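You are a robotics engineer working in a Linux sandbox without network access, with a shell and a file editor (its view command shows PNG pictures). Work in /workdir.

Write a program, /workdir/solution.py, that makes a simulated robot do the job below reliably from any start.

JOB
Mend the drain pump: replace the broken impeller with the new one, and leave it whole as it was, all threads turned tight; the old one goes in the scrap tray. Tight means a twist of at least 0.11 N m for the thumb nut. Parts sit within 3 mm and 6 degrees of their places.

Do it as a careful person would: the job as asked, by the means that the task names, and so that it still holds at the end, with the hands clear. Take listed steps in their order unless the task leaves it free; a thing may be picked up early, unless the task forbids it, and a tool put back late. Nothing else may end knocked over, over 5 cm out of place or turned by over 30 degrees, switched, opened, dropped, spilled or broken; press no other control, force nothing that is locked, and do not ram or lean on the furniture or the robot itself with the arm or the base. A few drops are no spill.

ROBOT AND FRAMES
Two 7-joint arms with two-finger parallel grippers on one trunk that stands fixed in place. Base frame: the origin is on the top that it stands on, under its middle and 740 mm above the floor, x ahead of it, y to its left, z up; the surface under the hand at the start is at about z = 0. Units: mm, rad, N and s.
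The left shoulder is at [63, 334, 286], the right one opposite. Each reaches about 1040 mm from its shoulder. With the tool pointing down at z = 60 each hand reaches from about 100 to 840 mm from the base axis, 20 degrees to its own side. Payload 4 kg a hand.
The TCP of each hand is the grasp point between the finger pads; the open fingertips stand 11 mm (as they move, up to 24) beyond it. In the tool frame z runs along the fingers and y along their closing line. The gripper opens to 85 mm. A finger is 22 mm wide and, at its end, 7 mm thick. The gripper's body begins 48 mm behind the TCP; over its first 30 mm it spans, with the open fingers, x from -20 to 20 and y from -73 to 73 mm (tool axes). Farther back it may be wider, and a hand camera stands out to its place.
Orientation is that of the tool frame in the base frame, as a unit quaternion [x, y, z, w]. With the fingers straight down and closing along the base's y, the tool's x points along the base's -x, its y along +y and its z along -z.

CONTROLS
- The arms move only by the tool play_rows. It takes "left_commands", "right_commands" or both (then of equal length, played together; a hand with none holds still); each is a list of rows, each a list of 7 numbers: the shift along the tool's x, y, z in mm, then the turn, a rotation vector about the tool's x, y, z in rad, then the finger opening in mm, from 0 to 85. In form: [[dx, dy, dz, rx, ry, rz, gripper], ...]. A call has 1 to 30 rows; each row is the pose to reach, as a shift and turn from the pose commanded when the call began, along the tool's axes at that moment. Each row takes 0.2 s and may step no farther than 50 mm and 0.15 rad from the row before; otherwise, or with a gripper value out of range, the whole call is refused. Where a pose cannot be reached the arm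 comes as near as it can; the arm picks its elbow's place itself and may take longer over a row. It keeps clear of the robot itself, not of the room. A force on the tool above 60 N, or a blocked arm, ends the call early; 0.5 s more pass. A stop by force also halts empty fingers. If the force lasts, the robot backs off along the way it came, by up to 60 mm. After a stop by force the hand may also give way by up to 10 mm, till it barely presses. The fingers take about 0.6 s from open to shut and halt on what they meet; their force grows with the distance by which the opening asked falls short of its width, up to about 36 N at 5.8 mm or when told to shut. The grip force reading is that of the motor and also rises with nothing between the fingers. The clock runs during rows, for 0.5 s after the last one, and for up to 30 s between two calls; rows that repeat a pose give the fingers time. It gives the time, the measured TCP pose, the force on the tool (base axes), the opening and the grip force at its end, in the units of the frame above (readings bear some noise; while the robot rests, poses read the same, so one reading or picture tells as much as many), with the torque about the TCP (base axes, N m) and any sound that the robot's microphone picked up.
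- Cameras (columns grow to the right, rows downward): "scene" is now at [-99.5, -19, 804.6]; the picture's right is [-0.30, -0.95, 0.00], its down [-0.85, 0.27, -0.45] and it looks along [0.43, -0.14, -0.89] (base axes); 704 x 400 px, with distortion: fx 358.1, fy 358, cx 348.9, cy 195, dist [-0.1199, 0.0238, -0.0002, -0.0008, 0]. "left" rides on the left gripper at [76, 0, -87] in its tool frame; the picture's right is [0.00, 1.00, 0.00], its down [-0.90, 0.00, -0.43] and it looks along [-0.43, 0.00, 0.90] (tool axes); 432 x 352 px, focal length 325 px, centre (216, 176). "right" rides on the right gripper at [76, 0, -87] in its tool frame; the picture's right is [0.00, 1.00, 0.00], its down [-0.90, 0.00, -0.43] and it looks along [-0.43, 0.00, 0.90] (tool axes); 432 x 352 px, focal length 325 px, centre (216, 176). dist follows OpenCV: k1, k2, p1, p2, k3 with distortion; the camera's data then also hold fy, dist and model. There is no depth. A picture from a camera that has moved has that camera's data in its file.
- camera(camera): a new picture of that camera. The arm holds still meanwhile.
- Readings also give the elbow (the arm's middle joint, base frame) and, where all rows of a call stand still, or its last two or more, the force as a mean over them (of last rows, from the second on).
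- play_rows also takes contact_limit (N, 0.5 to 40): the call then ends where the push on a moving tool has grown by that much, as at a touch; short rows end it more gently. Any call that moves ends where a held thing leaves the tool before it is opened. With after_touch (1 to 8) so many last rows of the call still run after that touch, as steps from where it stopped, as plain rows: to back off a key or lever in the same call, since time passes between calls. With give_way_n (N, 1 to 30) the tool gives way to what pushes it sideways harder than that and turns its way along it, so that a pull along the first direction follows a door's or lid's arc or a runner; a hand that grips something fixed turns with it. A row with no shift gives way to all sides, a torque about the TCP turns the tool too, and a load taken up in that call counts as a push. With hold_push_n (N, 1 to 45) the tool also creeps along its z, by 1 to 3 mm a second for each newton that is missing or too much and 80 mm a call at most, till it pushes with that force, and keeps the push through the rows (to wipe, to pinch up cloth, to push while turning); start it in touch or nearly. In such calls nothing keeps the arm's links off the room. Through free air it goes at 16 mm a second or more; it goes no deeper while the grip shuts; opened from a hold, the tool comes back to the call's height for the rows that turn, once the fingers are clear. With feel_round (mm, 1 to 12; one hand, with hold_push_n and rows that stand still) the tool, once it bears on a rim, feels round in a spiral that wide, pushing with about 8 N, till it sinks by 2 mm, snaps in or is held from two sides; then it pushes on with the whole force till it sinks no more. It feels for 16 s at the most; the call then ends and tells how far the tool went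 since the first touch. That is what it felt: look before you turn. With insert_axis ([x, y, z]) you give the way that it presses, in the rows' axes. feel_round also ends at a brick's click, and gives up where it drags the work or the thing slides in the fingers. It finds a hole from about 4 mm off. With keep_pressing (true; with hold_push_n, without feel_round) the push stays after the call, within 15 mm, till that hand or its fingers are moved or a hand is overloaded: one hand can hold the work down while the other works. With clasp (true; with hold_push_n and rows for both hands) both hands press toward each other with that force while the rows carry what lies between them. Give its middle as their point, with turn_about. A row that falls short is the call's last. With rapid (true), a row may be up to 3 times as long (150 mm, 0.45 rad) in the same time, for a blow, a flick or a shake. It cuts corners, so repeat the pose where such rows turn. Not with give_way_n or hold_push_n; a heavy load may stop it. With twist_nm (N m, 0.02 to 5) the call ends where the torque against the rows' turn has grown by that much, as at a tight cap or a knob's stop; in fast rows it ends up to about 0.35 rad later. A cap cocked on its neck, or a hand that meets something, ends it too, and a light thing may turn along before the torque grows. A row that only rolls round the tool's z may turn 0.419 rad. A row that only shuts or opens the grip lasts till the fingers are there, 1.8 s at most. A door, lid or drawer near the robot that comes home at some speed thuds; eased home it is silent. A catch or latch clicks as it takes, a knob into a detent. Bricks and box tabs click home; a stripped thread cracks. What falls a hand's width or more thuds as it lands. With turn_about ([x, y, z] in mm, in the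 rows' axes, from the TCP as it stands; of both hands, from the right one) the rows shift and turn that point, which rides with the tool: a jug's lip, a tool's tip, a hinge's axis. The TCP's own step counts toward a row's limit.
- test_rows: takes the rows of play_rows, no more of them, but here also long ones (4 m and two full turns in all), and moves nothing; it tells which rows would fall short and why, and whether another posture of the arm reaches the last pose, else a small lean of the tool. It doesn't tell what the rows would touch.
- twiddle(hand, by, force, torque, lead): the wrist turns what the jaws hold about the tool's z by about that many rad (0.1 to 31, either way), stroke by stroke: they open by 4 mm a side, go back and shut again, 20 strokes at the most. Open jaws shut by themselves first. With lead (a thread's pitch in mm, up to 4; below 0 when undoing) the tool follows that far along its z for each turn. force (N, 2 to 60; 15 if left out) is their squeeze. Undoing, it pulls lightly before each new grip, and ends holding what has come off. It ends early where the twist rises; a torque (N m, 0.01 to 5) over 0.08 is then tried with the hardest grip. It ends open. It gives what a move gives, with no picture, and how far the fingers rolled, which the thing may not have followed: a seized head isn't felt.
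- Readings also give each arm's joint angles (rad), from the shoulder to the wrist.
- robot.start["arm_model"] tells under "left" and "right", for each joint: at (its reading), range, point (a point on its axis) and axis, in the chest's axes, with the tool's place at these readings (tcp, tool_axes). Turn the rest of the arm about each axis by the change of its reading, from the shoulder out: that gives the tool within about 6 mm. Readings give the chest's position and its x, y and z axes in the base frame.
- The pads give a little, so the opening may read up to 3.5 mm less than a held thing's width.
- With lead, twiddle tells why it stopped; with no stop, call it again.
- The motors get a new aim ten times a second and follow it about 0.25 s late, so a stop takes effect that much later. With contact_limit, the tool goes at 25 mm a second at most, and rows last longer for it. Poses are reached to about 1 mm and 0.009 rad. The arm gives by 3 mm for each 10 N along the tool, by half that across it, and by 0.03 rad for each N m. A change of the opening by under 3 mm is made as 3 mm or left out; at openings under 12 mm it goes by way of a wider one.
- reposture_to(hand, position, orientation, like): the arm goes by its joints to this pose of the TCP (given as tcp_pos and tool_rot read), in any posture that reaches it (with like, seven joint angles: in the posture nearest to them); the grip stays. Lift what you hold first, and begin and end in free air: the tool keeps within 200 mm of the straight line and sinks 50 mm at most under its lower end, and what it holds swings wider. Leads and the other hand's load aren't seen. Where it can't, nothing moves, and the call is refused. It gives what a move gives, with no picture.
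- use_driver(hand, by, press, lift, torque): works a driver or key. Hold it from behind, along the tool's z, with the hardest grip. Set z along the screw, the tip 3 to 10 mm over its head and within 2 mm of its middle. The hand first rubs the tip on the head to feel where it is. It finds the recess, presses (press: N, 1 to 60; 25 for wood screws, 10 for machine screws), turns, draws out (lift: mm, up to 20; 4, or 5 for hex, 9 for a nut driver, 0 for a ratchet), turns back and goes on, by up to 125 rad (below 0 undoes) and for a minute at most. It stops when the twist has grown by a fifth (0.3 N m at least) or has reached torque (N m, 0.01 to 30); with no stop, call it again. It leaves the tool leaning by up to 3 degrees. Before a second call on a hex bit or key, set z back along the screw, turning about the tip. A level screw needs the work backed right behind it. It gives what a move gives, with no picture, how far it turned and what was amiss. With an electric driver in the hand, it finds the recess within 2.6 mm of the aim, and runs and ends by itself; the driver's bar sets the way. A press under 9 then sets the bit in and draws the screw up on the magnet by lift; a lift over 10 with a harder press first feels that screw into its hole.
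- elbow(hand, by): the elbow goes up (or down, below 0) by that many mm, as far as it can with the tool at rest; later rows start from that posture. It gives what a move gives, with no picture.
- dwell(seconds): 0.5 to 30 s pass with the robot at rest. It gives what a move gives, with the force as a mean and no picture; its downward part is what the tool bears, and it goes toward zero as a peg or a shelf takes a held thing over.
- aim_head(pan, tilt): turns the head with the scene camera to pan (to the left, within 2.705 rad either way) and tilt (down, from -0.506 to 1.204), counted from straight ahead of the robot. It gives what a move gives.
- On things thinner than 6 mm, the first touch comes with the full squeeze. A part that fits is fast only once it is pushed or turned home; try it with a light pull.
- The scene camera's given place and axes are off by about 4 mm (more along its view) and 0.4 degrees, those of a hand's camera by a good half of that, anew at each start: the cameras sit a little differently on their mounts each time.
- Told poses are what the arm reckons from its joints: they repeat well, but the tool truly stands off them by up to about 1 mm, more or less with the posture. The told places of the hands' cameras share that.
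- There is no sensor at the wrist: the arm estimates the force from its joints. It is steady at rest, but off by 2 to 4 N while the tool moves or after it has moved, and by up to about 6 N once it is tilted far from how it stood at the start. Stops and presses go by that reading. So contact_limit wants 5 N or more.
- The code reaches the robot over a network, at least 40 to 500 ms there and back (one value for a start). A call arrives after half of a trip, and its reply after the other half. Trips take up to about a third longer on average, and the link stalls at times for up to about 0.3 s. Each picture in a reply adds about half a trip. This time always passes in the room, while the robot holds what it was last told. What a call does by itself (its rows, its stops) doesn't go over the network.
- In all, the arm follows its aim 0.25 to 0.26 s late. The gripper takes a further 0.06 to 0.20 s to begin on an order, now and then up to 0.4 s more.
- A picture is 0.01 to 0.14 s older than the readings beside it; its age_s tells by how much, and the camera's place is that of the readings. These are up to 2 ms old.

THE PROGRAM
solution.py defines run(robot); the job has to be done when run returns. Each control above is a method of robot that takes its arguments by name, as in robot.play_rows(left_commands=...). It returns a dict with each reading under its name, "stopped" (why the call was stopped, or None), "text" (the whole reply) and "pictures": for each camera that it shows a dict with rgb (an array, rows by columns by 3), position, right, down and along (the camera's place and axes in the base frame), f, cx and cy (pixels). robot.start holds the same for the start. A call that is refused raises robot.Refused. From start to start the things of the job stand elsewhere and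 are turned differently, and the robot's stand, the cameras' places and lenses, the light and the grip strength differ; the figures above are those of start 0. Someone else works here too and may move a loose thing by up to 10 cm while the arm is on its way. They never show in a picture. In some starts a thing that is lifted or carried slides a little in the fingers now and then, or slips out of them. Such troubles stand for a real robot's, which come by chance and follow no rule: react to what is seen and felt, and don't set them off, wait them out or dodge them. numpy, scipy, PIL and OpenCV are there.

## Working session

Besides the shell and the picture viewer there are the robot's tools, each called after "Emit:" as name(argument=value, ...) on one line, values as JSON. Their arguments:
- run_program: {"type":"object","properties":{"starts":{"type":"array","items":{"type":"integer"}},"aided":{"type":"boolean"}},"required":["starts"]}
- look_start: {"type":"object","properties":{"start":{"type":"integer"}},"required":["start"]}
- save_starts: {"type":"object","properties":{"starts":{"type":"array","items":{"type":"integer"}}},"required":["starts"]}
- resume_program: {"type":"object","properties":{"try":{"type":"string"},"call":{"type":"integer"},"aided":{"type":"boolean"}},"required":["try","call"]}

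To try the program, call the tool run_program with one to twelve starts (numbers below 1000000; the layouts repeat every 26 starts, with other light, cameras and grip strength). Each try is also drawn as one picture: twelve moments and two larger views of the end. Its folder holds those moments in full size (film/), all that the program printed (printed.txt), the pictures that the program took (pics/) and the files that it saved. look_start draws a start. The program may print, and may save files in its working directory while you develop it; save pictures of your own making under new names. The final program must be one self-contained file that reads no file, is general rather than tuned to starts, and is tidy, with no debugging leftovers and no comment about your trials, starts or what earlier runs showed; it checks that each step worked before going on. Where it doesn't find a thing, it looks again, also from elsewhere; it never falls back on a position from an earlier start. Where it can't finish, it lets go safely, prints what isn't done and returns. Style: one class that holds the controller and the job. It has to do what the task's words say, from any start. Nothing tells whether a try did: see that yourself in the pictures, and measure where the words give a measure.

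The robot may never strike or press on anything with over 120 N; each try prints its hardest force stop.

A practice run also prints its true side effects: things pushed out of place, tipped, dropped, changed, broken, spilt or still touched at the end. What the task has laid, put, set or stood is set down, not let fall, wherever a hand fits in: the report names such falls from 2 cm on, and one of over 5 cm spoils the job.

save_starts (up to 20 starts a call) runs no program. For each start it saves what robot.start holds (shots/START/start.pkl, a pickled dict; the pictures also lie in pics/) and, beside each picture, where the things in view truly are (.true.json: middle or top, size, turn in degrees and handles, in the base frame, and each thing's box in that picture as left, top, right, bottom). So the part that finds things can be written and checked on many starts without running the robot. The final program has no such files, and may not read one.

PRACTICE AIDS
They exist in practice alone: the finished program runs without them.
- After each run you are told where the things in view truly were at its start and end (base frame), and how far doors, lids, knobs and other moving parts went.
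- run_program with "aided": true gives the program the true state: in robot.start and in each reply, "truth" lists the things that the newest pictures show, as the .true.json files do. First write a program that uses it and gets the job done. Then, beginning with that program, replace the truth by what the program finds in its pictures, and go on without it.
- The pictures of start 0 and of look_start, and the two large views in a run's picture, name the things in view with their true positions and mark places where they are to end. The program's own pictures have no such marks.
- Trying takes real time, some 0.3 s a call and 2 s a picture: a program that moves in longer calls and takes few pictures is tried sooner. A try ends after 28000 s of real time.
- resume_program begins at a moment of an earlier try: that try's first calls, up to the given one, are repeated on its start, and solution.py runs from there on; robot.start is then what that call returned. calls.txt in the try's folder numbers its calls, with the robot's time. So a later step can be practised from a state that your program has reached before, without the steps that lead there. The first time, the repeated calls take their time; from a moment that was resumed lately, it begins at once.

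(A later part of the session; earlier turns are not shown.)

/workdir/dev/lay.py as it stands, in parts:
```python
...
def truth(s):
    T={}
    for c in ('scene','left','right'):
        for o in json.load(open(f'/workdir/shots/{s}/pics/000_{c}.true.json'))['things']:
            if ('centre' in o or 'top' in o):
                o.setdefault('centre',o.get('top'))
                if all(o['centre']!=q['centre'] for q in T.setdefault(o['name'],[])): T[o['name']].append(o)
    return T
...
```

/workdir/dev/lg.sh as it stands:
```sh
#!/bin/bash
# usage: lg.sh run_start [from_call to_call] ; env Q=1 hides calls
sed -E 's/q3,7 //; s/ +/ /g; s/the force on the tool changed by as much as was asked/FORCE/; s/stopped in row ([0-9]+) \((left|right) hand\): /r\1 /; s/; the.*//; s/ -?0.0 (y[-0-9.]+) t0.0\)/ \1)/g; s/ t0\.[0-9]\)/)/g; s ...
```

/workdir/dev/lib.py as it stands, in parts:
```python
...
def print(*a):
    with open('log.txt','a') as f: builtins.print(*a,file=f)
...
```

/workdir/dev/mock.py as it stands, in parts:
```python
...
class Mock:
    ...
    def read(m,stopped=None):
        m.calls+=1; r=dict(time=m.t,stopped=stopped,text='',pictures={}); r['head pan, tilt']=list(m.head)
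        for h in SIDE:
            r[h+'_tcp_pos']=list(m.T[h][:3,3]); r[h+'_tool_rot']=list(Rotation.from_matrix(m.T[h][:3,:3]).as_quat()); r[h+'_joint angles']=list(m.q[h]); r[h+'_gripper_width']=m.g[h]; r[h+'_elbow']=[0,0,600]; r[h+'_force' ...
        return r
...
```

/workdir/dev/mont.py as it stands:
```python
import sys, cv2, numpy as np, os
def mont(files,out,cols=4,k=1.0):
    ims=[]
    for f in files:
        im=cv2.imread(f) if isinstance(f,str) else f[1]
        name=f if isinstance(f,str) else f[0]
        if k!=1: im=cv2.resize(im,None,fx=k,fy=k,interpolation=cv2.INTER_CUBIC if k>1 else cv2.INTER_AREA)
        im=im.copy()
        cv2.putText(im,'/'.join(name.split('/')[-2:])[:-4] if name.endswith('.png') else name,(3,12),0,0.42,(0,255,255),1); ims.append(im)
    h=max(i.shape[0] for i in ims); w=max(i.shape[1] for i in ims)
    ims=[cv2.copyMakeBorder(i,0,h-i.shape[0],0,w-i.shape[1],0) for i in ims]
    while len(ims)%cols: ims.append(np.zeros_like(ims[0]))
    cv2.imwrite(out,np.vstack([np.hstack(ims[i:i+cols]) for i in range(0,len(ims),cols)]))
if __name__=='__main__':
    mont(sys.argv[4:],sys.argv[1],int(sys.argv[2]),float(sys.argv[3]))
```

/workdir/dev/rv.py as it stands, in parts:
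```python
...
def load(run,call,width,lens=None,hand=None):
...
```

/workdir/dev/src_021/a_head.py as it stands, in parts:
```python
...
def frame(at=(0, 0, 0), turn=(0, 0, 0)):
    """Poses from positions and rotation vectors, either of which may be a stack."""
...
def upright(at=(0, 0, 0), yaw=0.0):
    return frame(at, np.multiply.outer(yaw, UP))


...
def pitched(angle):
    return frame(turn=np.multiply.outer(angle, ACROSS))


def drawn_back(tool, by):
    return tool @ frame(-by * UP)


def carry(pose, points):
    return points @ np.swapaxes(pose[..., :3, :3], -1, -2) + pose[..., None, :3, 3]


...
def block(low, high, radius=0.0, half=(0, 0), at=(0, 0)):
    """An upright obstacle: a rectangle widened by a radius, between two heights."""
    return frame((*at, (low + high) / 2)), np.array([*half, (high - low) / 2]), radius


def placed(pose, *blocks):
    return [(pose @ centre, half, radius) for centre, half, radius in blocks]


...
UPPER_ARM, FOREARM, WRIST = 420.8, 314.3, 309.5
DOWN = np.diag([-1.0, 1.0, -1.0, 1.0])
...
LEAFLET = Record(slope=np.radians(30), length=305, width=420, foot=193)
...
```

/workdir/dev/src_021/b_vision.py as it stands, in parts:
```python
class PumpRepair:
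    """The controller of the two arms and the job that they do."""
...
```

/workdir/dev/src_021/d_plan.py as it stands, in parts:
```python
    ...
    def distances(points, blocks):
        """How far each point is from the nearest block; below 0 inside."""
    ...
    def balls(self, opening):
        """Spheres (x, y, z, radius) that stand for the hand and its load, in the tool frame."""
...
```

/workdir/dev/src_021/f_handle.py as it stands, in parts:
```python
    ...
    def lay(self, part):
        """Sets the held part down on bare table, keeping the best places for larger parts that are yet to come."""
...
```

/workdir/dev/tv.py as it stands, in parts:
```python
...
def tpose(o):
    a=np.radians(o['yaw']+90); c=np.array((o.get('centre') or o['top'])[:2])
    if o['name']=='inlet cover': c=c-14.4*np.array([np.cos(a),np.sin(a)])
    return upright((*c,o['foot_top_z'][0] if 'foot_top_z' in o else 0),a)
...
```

```bash
cd /workdir; W=170 dev/lg.sh 021_start30 | grep -v " test " | awk '/lens/ {print} /F \[/ {s=$0; sub(/.*F \[/,"",s); sub(/\].*/,"",s); split(s,f," "); if (sqrt(f[1]^2+f[2]^2)>4.5 || f[3]>7 || f[3]<-7) print}' | head -30; Q=1 W=150 dev/lg.sh 021_start30 | grep -E "^ *> (lay|pick|discard|install|remove)|hold" | head -60
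```

```text
 #8 t34 repo r (225.4 8.2 965.0 y-116.0 t88.3) F [1.1 5.2 3.3] w85.1 -0.0 0.0 E24,-406,698 
 #9 t35 repo r (116.1 -67.5 1117.8 y-102.2 t69.1) F [0.3 6.2 4.5] w85.1 0.0 0.0 E49,-410,699 
 #19 t50 repo r (139.9 37.3 964.3 y-102.2 t88.5) F [-0.9 4.5 5.8] w85.1 -0.0 0.0 E44,-415,698 
 lens [-0.3 -0.2 -2.9] [1.1 -4.0 -2.3] (183.1 239.5 y-45.0) tray (342.0 359.0 y-0.0) new (78.0 68.0 y-0.0) leaf (327.6 84.8 5.0 y-48.4) 12
 #247 t704 n2 cl16 (183.5 239.4 87.3 y-104.8) F [-0.3 -2.8 14.1] w40.1 -0.6 -0.4 E225,-38,539 
> remove nut 1 t78
> lay nut 1 t217
 hold nut 1 (-1.0 0.1 29.7 y-62.1) at (134.6 110.2 54.5 y0.3) true (135.0 112.0 55.0 y109.0) 0.46 0.48 0.43 0.41 0.26 0.39 0.48 0.43 0.40 0.19 0.39 0.
> remove nut 2 t230
> lay nut 2 t371
 hold nut 2 (-1.2 -0.0 30.7 y-58.5) at (315.1 274.4 55.9 y-45.1) true (316.0 276.0 56.0 y63.0) 0.52 0.54 0.51 0.49 0.46 0.50 0.53 0.50 0.50 0.45 0.50 
> remove nut 3 t384
> lay nut 3 t556
 hold nut 3 (-0.3 0.1 31.1 y-119.6) at (89.3 -84.9 55.2 y14.8) true (90.0 -84.0 55.0 y123.0) 0.48 0.50 0.44 0.44 0.39 0.46 0.48 0.43 0.45 0.41 0.44 0.
> remove inlet cover t570
> lay inlet cover t582
 hold inlet cover (-0.3 0.1 40.0 y-60.3) at (239.6 348.8 55.6 y60.0) true (239.8 348.5 56.0 y60.0) 0.62 0.65 0.47 0.41 0.23 0.26 0.65 0.47 0.37 0.27 0
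> remove pump chamber t603
> lay pump chamber t617
 hold pump chamber (0.2 0.0 39.8 y45.5) at (45.7 155.3 53.9 y-30.6) true (46.0 156.0 53.0 y-30.0) 0.59 0.60 0.40 0.42 0.16 0.22 0.60 0.40 0.42 0.17 0.
> remove broken impeller t629
> discard broken impeller t663
 hold broken impeller (0.6 -0.0 24.0 y-59.6) at (314.3 353.1 114.7 y-105.9 t15.2) true (312.0 353.0 107.0 y-105.0) 0.31 0.35 0.31 0.27 0.29 0.14 0.35 
> discard broken impeller t667
 hold broken impeller (0.7 -0.1 24.0 y-59.5) at (343.0 335.1 117.0 y-19.7 t8.0) true (344.0 334.0 113.0 y-19.0) 0.34 0.38 0.33 0.36 0.28 0.22 0.38 0.3
> pick new impeller t681
> install new impeller t692
 hold new impeller (0.3 0.1 23.7 y-120.0) at (183.2 238.4 137.5 y15.5) true (184.0 239.0 137.0 y75.0) 0.48 0.50 0.49 0.50 0.35 0.26 0.49 0.50 0.48 0.3
 hold new impeller (0.3 0.1 23.7 y-120.0) at (182.6 238.1 87.4 y14.8) true (183.0 239.0 87.0 y75.0) 0.51 0.51 0.51 0.51 0.32 0.30 0.51 0.51 0.34 0.32 
> pick pump chamber t708
> install pump chamber t719
 hold pump chamber (-0.0 0.2 39.2 y-44.9) at (182.7 238.7 136.1 y-44.6) true (183.0 240.0 136.0 y-45.0) 0.68 0.68 0.39 0.45 0.23 0.28 0.68 0.38 0.45 0
 hold pump chamber (-0.0 0.1 39.2 y-44.9) at (182.8 239.3 117.3 y-45.3) true (183.0 240.0 117.0 y-45.0) 0.67 0.67 0.43 0.46 0.25 0.26 0.67 0.36 0.45 0
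> pick inlet cover t733
> install inlet cover t742
 hold inlet cover (0.1 0.1 39.9 y-119.5) at (182.4 239.5 137.8 y-45.4) true (182.8 240.2 137.0 y-45.0) 0.65 0.67 0.48 0.42 0.25 0.30 0.67 0.49 0.42 0.
 hold inlet cover (0.0 0.1 39.9 y-119.5) at (182.0 238.9 116.9 y-45.5) true (182.8 239.2 116.0 y-45.0) 0.66 0.67 0.50 0.40 0.24 0.25 0.67 0.50 0.39 0.
> pick nut 3 t760
> install nut 3 t769
 hold nut 3 (0.7 0.1 28.1 y-120.1) at (134.5 222.8 136.6 y15.4) true (135.0 225.0 137.0 y124.0) 0.52 0.54 0.50 0.51 0.46 0.52 0.54 0.52 0.52 0.45 0.52
 hold nut 3 (0.7 0.0 28.1 y-120.2) at (135.9 221.3 117.0 y15.4) true (137.0 223.0 118.0 y124.0) 0.41 0.44 0.40 0.41 0.34 0.41 0.45 0.40 0.43 0.30 0.42
> pick nut 2 t900
> install nut 2 t909
 hold nut 2 (-0.1 0.1 28.0 y-74.7) at (199.3 286.5 137.9 y-29.8) true (200.0 287.0 137.0 y78.0) 0.42 0.45 0.37 0.36 0.38 0.37 0.46 0.38 0.36 0.24 0.38
 hold nut 2 (0.0 0.3 28.0 y-74.6) at (200.2 286.2 117.4 y-29.9) true (201.0 287.0 117.0 y78.0) 0.33 0.37 0.29 0.28 0.25 0.28 0.40 0.28 0.28 0.20 0.29 
> pick nut 1 t1029
> install nut 1 t1038
 hold nut 1 (0.1 0.1 27.8 y-59.7) at (219.1 203.1 137.7 y-0.1) true (220.0 204.0 137.0 y108.0) 0.48 0.51 0.42 0.45 0.32 0.43 0.53 0.45 0.43 0.28 0.44 
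 hold nut 1 (0.2 0.1 27.8 y-59.6) at (218.5 203.7 116.9 y0.4) true (219.0 205.0 116.0 y108.0) 0.40 0.44 0.36 0.38 0.20 0.40 0.46 0.38 0.40 0.24 0.40 0
```

```bash
cd /workdir; ls runs/021_start30 | head -20; ls runs/021_start30/film; cat > dev/t15.py <<'E'
from tv import *
import sys,glob,re,lay
for run in sys.argv[1:]:
    s=int(run.split('start')[1])%26; T=lay.truth(s)
    if 'leaflet' not in T: continue
    L=tpose(T['leaflet'][0])@frame((-96,0,0)); L[2,3]=0
    fix=placed(L@pitched(LEAFLET.slope),block(0,305,1,(0,210)))
    st=pickle.load(open('/workdir/shots/0/start.pkl','rb')); j=PumpRepair(Record(start=dict(st)))
    out=[]
    for l in open(run+'/log.txt'):
        m=re.search(r'#(\d+) t\d+ (?:play|twid|elbo) (.).*?\((\S+) (\S+) (\S+) y(\S+) t(\S+)\).* w(\S+) .*E(\S+),(\S+),(\S+)',l)
        if not m: continue
        x,y,z,yaw,t,w,*E=map(float,m.groups()[2:])
        if t>3: continue
        P=upright((x,y,z),np.radians(yaw))@DOWN; b=j.balls(w); wr=drawn_back(P,WRIST)[:3,3]
        pts=np.r_[carry(P,b[:,:3]),wr+np.linspace(.1,1,10)[:,None]*(np.array(E)-wr)]
        d=j.distances(pts,fix)-np.r_[b[:,3],[45]*10]; out.append((round(d.min()),int(m.group(1)),int(d.argmin()),(x,y,z,yaw,w)))
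    print(run,sorted(out)[:3])
E
cd dev; python t15.py ../runs/021_start* ../runs/020_start{5,9,19,25}
```

```text
calls.txt
film
film.png
log.txt
pics
printed.txt
solution.py
00_0s.png
01_40s.png
02_80s.png
03_120s.png
04_196s.png
05_286s.png
06_455s.png
07_629s.png
08_776s.png
09_908s.png
10_1130s.png
11_1299s.png
../runs/021_start11 [(34, 192, 0, (314.7, 215.9, 28.3, -91.3, 21.2)), (35, 145, 15, (103.4, -69.8, 84.5, 155.3, 21.2)), (35, 148, 15, (104.3, -69.8, 85.8, 155.3, 31.2))]
../runs/021_start118 [(39, 428, 5, (165.7, 81.7, 27.5, -134.1, 31.7)), (40, 120, 5, (405.8, 261.4, 29.5, -135.0, 20.8)), (40, 384, 1, (405.5, 260.7, 29.0, -179.7, 30.7))]
../runs/021_start12 [(29, 403, 13, (211.4, -325.4, 28.2, 106.0, 30.9)), (30, 404, 13, (211.3, -325.5, 28.6, 106.5, 21.3)), (31, 81, 13, (210.8, -324.9, 29.4, 106.3, 21.3))]
../runs/021_start146 [(36, 74, 7, (254.4, 94.6, 28.7, 123.7, 21.2)), (36, 282, 5, (344.2, 79.9, 82.8, 150.1, 30.8)), (36, 286, 5, (344.9, 78.6, 83.3, 149.5, 21.2))]
../runs/021_start18 [(40, 294, 5, (196.6, -41.4, 22.5, -75.0, 54.1)), (40, 295, 5, (196.5, -41.3, 22.6, -75.0, 54.1)), (43, 282, 15, (196.3, -39.4, 22.9, 165.1, 54.1))]
../runs/021_start190 [(68, 328, 7, (301.1, 50.3, 40.0, -150.0, 46.3)), (68, 329, 7, (301.1, 50.3, 40.0, -150.0, 28.8)), (69, 327, 7, (300.7, 51.3, 40.2, -150.0, 46.3))]
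../runs/021_start232 [(33, 298, 1, (301.3, 183.3, 28.8, -165.4, 30.8)), (34, 297, 1, (300.2, 184.0, 27.9, -165.4, 30.8)), (36, 299, 1, (301.4, 183.4, 28.7, -165.4, 21.2))]
../runs/021_start3 [(17, 236, 9, (299.4, -54.7, 23.3, 104.8, 54.0)), (23, 237, 9, (299.5, -55.5, 24.4, 105.0, 40.0)), (30, 295, 9, (270.0, -190.4, 28.9, 120.7, 30.8))]
../runs/021_start30 [(22, 286, 7, (91.2, -85.1, 27.5, -104.9, 30.8)), (22, 287, 7, (91.2, -85.2, 27.6, -104.9, 20.7)), (25, 178, 7, (91.0, -83.8, 30.8, -104.4, 20.7))]
../runs/021_start58 [(23, 249, 8, (285.9, -146.6, 22.9, 105.1, 54.0)), (23, 250, 8, (286.5, -146.1, 24.5, 105.1, 54.0)), (29, 251, 8, (286.3, -146.2, 24.6, 105.1, 40.0))]
../runs/021_start88 [(52, 388, 5, (255.3, 110.2, 28.0, -165.7, 31.2)), (53, 117, 5, (254.4, 109.1, 27.5, -119.7, 20.4)), (54, 389, 5, (255.3, 110.2, 28.3, -165.7, 21.1))]
../runs/020_start5 [(29, 73, 14, (120.2, 64.1, 85.7, 90.6, 20.5)), (29, 76, 14, (120.3, 66.0, 84.8, 90.6, 30.8)), (29, 415, 14, (120.5, 66.6, 83.4, 90.3, 31.3))]
../runs/020_start9 [(43, 309, 6, (420.5, -10.6, 83.8, 149.4, 30.8)), (44, 183, 19, (419.5, -10.2, 84.9, 136.8, 30.8)), (44, 313, 19, (420.2, -10.3, 83.8, 149.4, 20.8))]
../runs/020_start19 [(51, 420, 8, (180.3, -70.2, 28.2, 120.3, 30.9)), (52, 419, 8, (179.1, -70.8, 28.4, 120.3, 30.9)), (53, 421, 13, (180.3, -70.3, 28.3, 120.8, 21.3))]
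../runs/020_start25 [(17, 306, 7, (74.4, -83.9, 27.0, -105.0, 30.8)), (17, 307, 7, (74.3, -84.0, 27.2, -105.0, 20.7)), (19, 184, 7, (74.4, -84.4, 29.6, -104.3, 20.7))]
```

```bash
cd /workdir; W=210 dev/lg.sh 021_start232 | grep -B14 -A14 "back_out = *$" | head -90
```

```text
 rec pump (184.6 242.2 y-46.0) true (185.0 241.0 y-46.0) 0.64
 #371 t926 n26 (202.9 287.9 125.0 y132.9) F [1.7 -2.0 -1.6] w20.4 -1.4 -2.7 E299,-10,419 
 #372 t932 n26 (202.7 288.1 125.1 y-22.3) F [1.4 -1.5 -0.8] w28.3 -1.6 0.8 E307,-3,379 right hand out of reach, approached as far as the arm can: row 21 (row 21: the arm would meet the other arm; short by 0.0 m
 spin = False 
 > put nut 2 pump t932
 #373 t933 n6 (202.4 287.7 144.7 y-22.3) F [1.4 -0.9 -2.3] w31.6 -1.6 0.8 E302,-2,392 right hand out of reach, approached as far as the arm can: row 5 (row 5: the arm would meet the other arm; short by 13.0 mm 
> inspect nut 2 t933
 rec pump (184.8 241.8 y-45.9) true (185.0 241.0 y-46.0) 0.65
 rise_of = 5.10 0.54
 #375 test right hand would fall short: row 1, 2 (row 1: the arm would meet the other arm; short by 37.0 mm and 0.0 rad; another posture of the arm reaches the last pose)
 #376 test right hand would fall short: row 1, 2 (row 1: the arm would meet the other arm; short by 38.0 mm and 0.0 rad; another posture of the arm reaches the last pose)
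 #377 test right hand would fall short: row 1, 2 (row 1: the arm would meet the other arm; short by 37.0 mm and 0.0 rad; another posture of the arm reaches the last pose)
 #378 test right hand would fall short: row 2, 3, 4, 5, 6 (row 2: the arm would meet the other arm; short by 14.0 mm and 0.0 rad; another posture of the arm reaches the last pose)
 #379 t935 n17 cl8 (202.3 285.6 147.8 y-31.5) F [0.7 -1.1 -1.3] w31.6 -1.6 0.7 E303,-4,398 right hand out of reach, approached as far as the arm can: row 2 (row 2: the arm would meet the other arm; short by 2.0
 back_out = 
 #380 test right hand would fall short: row 1, 2 (row 1: the arm would meet the other arm; short by 36.0 mm and 0.0 rad; another posture of the arm reaches the last pose)
 #381 test right hand would fall short: row 1, 2, 3, 4, 5, 6, 7, 8, 9, 10, 11 (row 1: the arm would meet the other arm; short by 36.0 mm and 0.0 rad; another posture of the arm reaches the last pose)
 #382 test right hand would fall short: row 1, 2 (row 1: the arm would meet the other arm; short by 36.0 mm and 0.0 rad; another posture of the arm reaches the last pose)
 #383 test right hand would fall short: row 2, 3, 4, 5, 6 (row 2: the arm would meet the other arm; short by 14.0 mm and 0.0 rad; another posture of the arm reaches the last pose)
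 #384 t941 n16 cl8 (170.1 154.9 174.1 y-121.3) F [1.2 0.2 -1.0] w31.6 -1.6 -1.2 E361,-94,462 
 back_out = 
 #386 t943 n5 (202.5 288.0 183.3 y-91.0) F [0.4 -1.5 0.4] w31.6 -1.6 -0.3 E289,-3,420 
 rec pump (184.9 241.7 y-46.1) true (185.0 241.0 y-46.0) 0.68
 #388 t946 n8 cl8 (203.4 289.4 129.8 y-91.1) F [-0.3 -1.8 2.3] w31.6 -1.6 -0.4 E306,-5,392 
 #389 t946 n1 cl8 (203.0 288.1 129.7 y-91.0) F [0.2 -1.3 0.3] w31.6 -1.6 -0.3 E305,-4,392 
> spin nut 2 -4.10 t946
 free_rolls = [-2.10,2.52] 
 #392 t950 n14 (203.1 288.2 129.4 y29.1) F [1.1 -0.1 -0.3] w28.3 -1.7 1.7 E308,-1,372 
 #393 t956 n25 (202.6 288.1 128.3 y143.2) F [0.1 0.4 -1.4] w21.2 -1.4 -2.5 E301,-9,414 
 #394 t961 n25 (203.2 288.4 128.3 y29.2) F [2.1 -1.9 0.2] w27.9 -1.7 1.7 E308,-1,373 
 rec pump (184.9 242.2 y-46.0) true (185.0 241.0 y-46.0) 0.67
 #396 t967 n25 (202.1 288.4 127.7 y143.2) F [-0.8 0.7 0.1] w20.8 -1.4 -2.5 E301,-9,414 
 #397 t973 n25 (203.1 287.7 127.6 y29.2) F [1.1 -0.8 -1.3] w27.9 -1.7 1.7 E308,-1,372 
 #398 t979 n25 (202.8 288.0 127.0 y142.9) F [1.1 -0.7 0.0] w20.4 -1.4 -2.5 E301,-10,414 
 #399 t985 n25 (202.6 288.2 127.2 y29.1) F [1.5 -0.7 -1.5] w27.6 -1.7 1.7 E308,-1,371 
```

```bash
cd /workdir; cat > dev/elb.py <<'E'
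import sys,re
for run in sys.argv[1:]:
    rows=[]; step=''
    for l in open(run+'/log.txt'):
        if l.startswith('> '): step=' '.join(l.split()[1:5])
        m=re.search(r'#(\d+) t\d+ (play|twid|elbo) (.).*q3,7 (\S+) (\S+) E(\S+),(\S+),(\S+)',l)
        if m: rows.append((abs(float(m.group(4))),int(m.group(8)),int(m.group(1)),step))
    print(run[-12:],'max q3',max(rows),'min E',min(rows,key=lambda r:r[1]),'n>0.9:',sum(r[0]>.9 for r in rows),'elbow calls',open(run+'/log.txt').read().count(' elbo '))
E
python dev/elb.py runs/021_start* runs/020_start{0,8,9,13,2,19,5,25}; W=130 dev/lg.sh 021_start232 290 372 | grep -E "^ *>|#|free" | grep -v " test " | sed -E 's/F \[[^]]*\]//'
```

```text
/021_start11 max q3 (0.9, 593, 431, 'install thumb nut 1') min E (0.2, 387, 249, 'discard broken impeller t668') n>0.9: 0 elbow calls 0
021_start118 max q3 (0.8, 553, 441, 'install thumb nut 1') min E (0.0, 436, 229, 'discard broken impeller t661') n>0.9: 0 elbow calls 0
/021_start12 max q3 (2.4, 603, 247, 'pick new impeller t684') min E (0.0, 459, 403, 'pick thumb nut 1') n>0.9: 6 elbow calls 0
021_start146 max q3 (0.7, 655, 101, 'remove thumb nut 2') min E (0.1, 517, 244, 'pick pump chamber t758') n>0.9: 0 elbow calls 0
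021_start176 max q3 (1.0, 602, 371, 'install thumb nut 2') min E (0.0, 443, 241, 'pick new impeller t663') n>0.9: 16 elbow calls 0
/021_start18 max q3 (0.8, 693, 287, 'recover t816 real 2289') min E (0.5, 431, 315, 'pick pump chamber t857') n>0.9: 0 elbow calls 0
021_start190 max q3 (0.8, 599, 190, 'remove thumb nut 3') min E (0.1, 446, 106, 'lay thumb nut 1') n>0.9: 0 elbow calls 0
021_start232 max q3 (1.9, 466, 414, 'pick thumb nut 1') min E (0.3, 363, 234, 'discard broken impeller t641') n>0.9: 48 elbow calls 0
s/021_start3 max q3 (0.7, 656, 103, 'remove thumb nut 2') min E (0.2, 479, 169, 'lay inlet cover t539') n>0.9: 0 elbow calls 0
/021_start30 max q3 (1.3, 573, 190, 'lay inlet cover t582') min E (1.2, 363, 193, 'lay inlet cover t582') n>0.9: 32 elbow calls 0
/021_start58 max q3 (0.8, 557, 411, 'install thumb nut 1') min E (0.0, 417, 232, 'pick new impeller t670') n>0.9: 0 elbow calls 0
/021_start88 max q3 (0.7, 696, 246, 'discard broken impeller t680') min E (0.1, 453, 206, 'lay pump chamber t597') n>0.9: 0 elbow calls 0
s/020_start0 max q3 (0.7, 616, 101, 'remove thumb nut 2') min E (0.0, 429, 207, 'lay pump chamber t598') n>0.9: 0 elbow calls 0
s/020_start8 max q3 (0.9, 583, 328, 'install thumb nut 3') min E (0.4, 361, 245, 'discard broken impeller t663') n>0.9: 0 elbow calls 0
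s/020_start9 max q3 (0.8, 581, 412, 'install thumb nut 1') min E (0.2, 435, 251, 'pick new impeller t704') n>0.9: 0 elbow calls 0
/020_start13 max q3 (0.9, 588, 409, 'install thumb nut 1') min E (0.3, 438, 226, 'discard broken impeller t684') n>0.9: 0 elbow calls 0
s/020_start2 max q3 (0.6, 582, 426, 'install thumb nut 1') min E (0.3, 428, 251, 'pick new impeller t666') n>0.9: 0 elbow calls 0
/020_start19 max q3 (0.6, 581, 124, 'remove thumb nut 2') min E (0.0, 433, 290, 'pick pump chamber t767') n>0.9: 0 elbow calls 0
s/020_start5 max q3 (0.7, 573, 431, 'install thumb nut 1') min E (0.0, 391, 257, 'pick new impeller t755') n>0.9: 0 elbow calls 0
/020_start25 max q3 (0.8, 554, 415, 'install thumb nut 1') min E (0.4, 401, 234, 'discard broken impeller t631') n>0.9: 0 elbow calls 0
 #290 t729 n3 (184.6 241.0 151.8 y-75.8)  w30.0 -0.3 0.3 E174,-52,580 
 #291 t731 n7 cl6 (184.9 241.9 130.3 y-75.7)  w30.0 -0.3 0.3 E178,-45,572 STOP r7 FORCE
 > put inlet cover pump t731
 #292 t733 n6 (184.7 241.6 185.5 y-75.6)  w46.0 -0.3 0.3 E172,-60,588 
> inspect inlet cover t733
> make_room t733
> pick nut 3 t733
 #295 t738 n16 (299.9 184.1 83.6 y-164.9)  w30.8 0.0 -0.8 E191,-49,571 
 #297 t741 n8 cl8 (300.2 184.0 27.9 y-165.4)  w30.8 0.0 -0.9 E197,-29,546 
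 #298 t742 n1 cl8 (301.3 183.3 28.8 y-165.4)  w30.8 0.0 -0.8 E201,-30,545 
 #299 t743 n1 (301.4 183.4 28.7 y-165.4)  w21.2 0.0 -0.8 E201,-30,545 
 #300 t744 n2 (301.1 183.1 83.5 y-165.4)  w21.2 0.0 -0.8 E192,-50,570 
> install nut 3 t744
 #302 t747 n12 (138.7 224.3 167.3 y-105.4)  w21.2 -0.2 -0.2 E136,-64,603 
 > enter nut 3 (-21.1 -45.3 102.0 y60.0) t747
 #304 t749 n3 cl8 (138.1 225.0 144.5 y-105.4)  w21.2 -0.2 -0.2 E138,-54,594 
 #306 t750 n2 (137.9 224.6 139.5 y-104.8)  w21.2 -0.2 -0.2 E140,-52,591 
 #307 t752 n4 cl6 (137.6 225.0 130.8 y-104.8)  w21.2 -0.2 -0.3 E138,-49,589 STOP r4 FORCE
 > spin nut 3 -5.70 t752
 free_rolls = [-0.03,2.18] 
 #310 t753 n3 (137.6 225.0 130.7 y-103.3)  w27.9 -0.2 -0.2 E141,-50,589 
 #311 t757 n14 (137.2 224.2 130.3 y136.1)  w21.2 0.3 -2.0 E58,-37,588 
 #312 t761 n14 (137.5 225.2 130.4 y-103.1)  w27.9 -0.2 -0.2 E142,-50,589 
 #314 t764 n14 (137.3 223.9 130.3 y135.9)  w21.2 0.3 -2.0 E60,-37,588 
 #315 t768 n14 (137.9 225.5 130.4 y-103.1)  w27.9 -0.2 -0.2 E141,-49,588 
 #316 t772 n14 (137.1 224.3 130.0 y135.9)  w21.2 0.3 -2.0 E58,-37,588 
 #317 t775 n14 (137.7 225.3 129.7 y-103.0)  w27.9 -0.2 -0.2 E143,-49,587 
 #318 t779 n14 (137.2 224.1 129.7 y135.9)  w21.2 0.3 -2.0 E57,-37,588 
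 #319 t782 n14 (137.8 225.6 129.6 y-103.1)  w27.9 -0.2 -0.2 E141,-47,588 
 #320 t786 n14 (137.2 223.6 129.2 y135.8)  w20.8 0.3 -2.0 E60,-37,589 
 #321 t790 n14 (137.5 225.5 129.0 y-103.1)  w27.9 -0.2 -0.2 E143,-48,588 
 #323 t794 n14 (137.0 223.6 129.1 y135.7)  w20.8 0.3 -2.1 E61,-38,588 
 #324 t798 n14 (137.9 224.9 128.5 y-102.9)  w27.6 -0.3 -0.2 E144,-50,588 
 #325 t802 n14 (136.9 223.8 128.5 y136.3)  w20.4 0.3 -2.0 E64,-38,589 
 #326 t806 n14 (137.2 225.0 128.0 y-103.2)  w27.6 -0.3 -0.3 E146,-48,587 
 #327 t809 n14 (137.0 223.6 128.2 y136.1)  w20.4 0.3 -2.1 E65,-39,590 
 #328 t814 n14 (137.2 225.0 128.7 y-103.2)  w27.6 -0.3 -0.3 E147,-50,587 
 #329 t817 n14 (137.5 223.6 128.5 y136.4)  w20.4 0.3 -2.0 E66,-38,590 
 #330 t821 n14 (137.9 225.2 127.7 y-103.1)  w27.6 -0.3 -0.3 E148,-48,585 
 #332 t825 n14 (137.0 223.3 127.9 y135.9)  w20.4 0.3 -2.1 E65,-39,590 
 #333 t828 n14 (137.5 225.1 127.2 y-103.1)  w27.6 -0.3 -0.3 E147,-47,586 
 #334 t832 n14 (136.9 224.0 126.9 y136.2)  w20.4 0.2 -2.1 E65,-38,588 
 #335 t836 n14 (138.1 224.9 127.1 y-103.1)  w27.6 -0.3 -0.3 E150,-49,585 
 #336 t840 n14 (137.0 223.8 127.3 y135.9)  w20.4 0.2 -2.1 E68,-38,589 
 #337 t844 n14 (137.6 225.0 127.1 y-103.0)  w27.6 -0.3 -0.3 E150,-48,586 
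 #338 t848 n14 (136.8 224.2 127.0 y136.3)  w20.8 0.2 -2.1 E68,-39,589 
 #339 t852 n14 (137.2 224.9 127.2 y-103.1)  w27.6 -0.3 -0.3 E151,-49,584 
 #341 t855 n14 (136.8 223.8 127.0 y136.5)  w20.8 0.2 -2.1 E67,-39,589 
 #342 t859 n14 (137.8 225.4 126.5 y-103.2)  w27.6 -0.3 -0.3 E150,-47,583 
 #343 t863 n14 (136.8 223.9 126.5 y135.9)  w20.4 0.2 -2.1 E67,-38,589 
 #344 t867 n14 (137.7 225.1 126.2 y-103.1)  w27.6 -0.3 -0.3 E151,-49,584 
 #345 t870 n14 (136.6 224.0 126.1 y135.9)  w20.8 0.2 -2.1 E67,-38,589 
 #346 t874 n14 (137.7 225.1 125.2 y-103.0)  w27.6 -0.3 -0.3 E152,-48,584 
 #347 t878 n14 (136.9 223.8 125.9 y136.2)  w20.8 0.2 -2.1 E69,-39,589 
 #348 t880 n8 (137.5 225.1 125.6 y-163.4)  w27.6 -0.0 -1.2 E109,-44,590 
 > put nut 3 pump t880
 #349 t882 n6 (137.2 225.6 180.7 y-163.5)  w30.8 -0.0 -1.2 E107,-62,606 
> inspect nut 3 t882
> pick nut 2 t882
 #352 t886 n16 (29.9 138.9 83.0 y-104.7)  w30.8 -0.3 -0.5 E99,-72,615 
 #354 t889 n8 cl8 (30.1 138.2 27.9 y-104.8)  w30.8 -0.2 -0.6 E93,-40,589 
 #355 t890 n1 cl8 (30.6 139.2 27.8 y-104.8)  w30.8 -0.2 -0.6 E93,-39,588 
 #356 t891 n1 (30.7 140.0 27.9 y-104.8)  w21.2 -0.2 -0.6 E93,-39,588 
 #357 t892 n2 (30.1 139.1 82.7 y-104.8)  w21.2 -0.3 -0.5 E95,-71,615 
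> install nut 2 t892
 #359 t895 n13 (202.4 288.6 165.6 y-121.6)  w21.2 -0.2 -0.4 E164,-14,545 
 > enter nut 2 (-21.1 45.3 102.0 y-0.0) t895
 #361 t897 n3 cl8 (202.6 287.6 145.5 y-121.1)  w21.2 -0.2 -0.4 E166,-14,542 
 #363 t899 n3 (202.6 287.2 137.9 y-121.2)  w21.2 -0.2 -0.4 E166,-12,540 
 #364 t900 n3 cl6 (202.6 287.5 129.6 y-121.7)  w21.2 -0.2 -0.4 E167,-10,537 
 > spin nut 2 -5.70 t900
 free_rolls = [-2.63,1.98] 
 #367 t907 n16 (202.6 288.2 126.3 y29.4)  w27.9 -1.5 1.8 E304,-7,400 
 #368 t913 n26 (201.9 288.1 125.5 y132.7)  w21.2 -1.1 -2.6 E273,-16,467 
 #369 t920 n26 (202.4 287.8 125.6 y29.1)  w27.9 -1.6 1.7 E308,-3,378 
 #371 t926 n26 (202.9 287.9 125.0 y132.9)  w20.4 -1.4 -2.7 E299,-10,419 
 #372 t932 n26 (202.7 288.1 125.1 y-22.3)  w28.3 -1.6 0.8 E307,-3,379 right hand out of reach, approached as far 
 > put nut 2 pump t932
```

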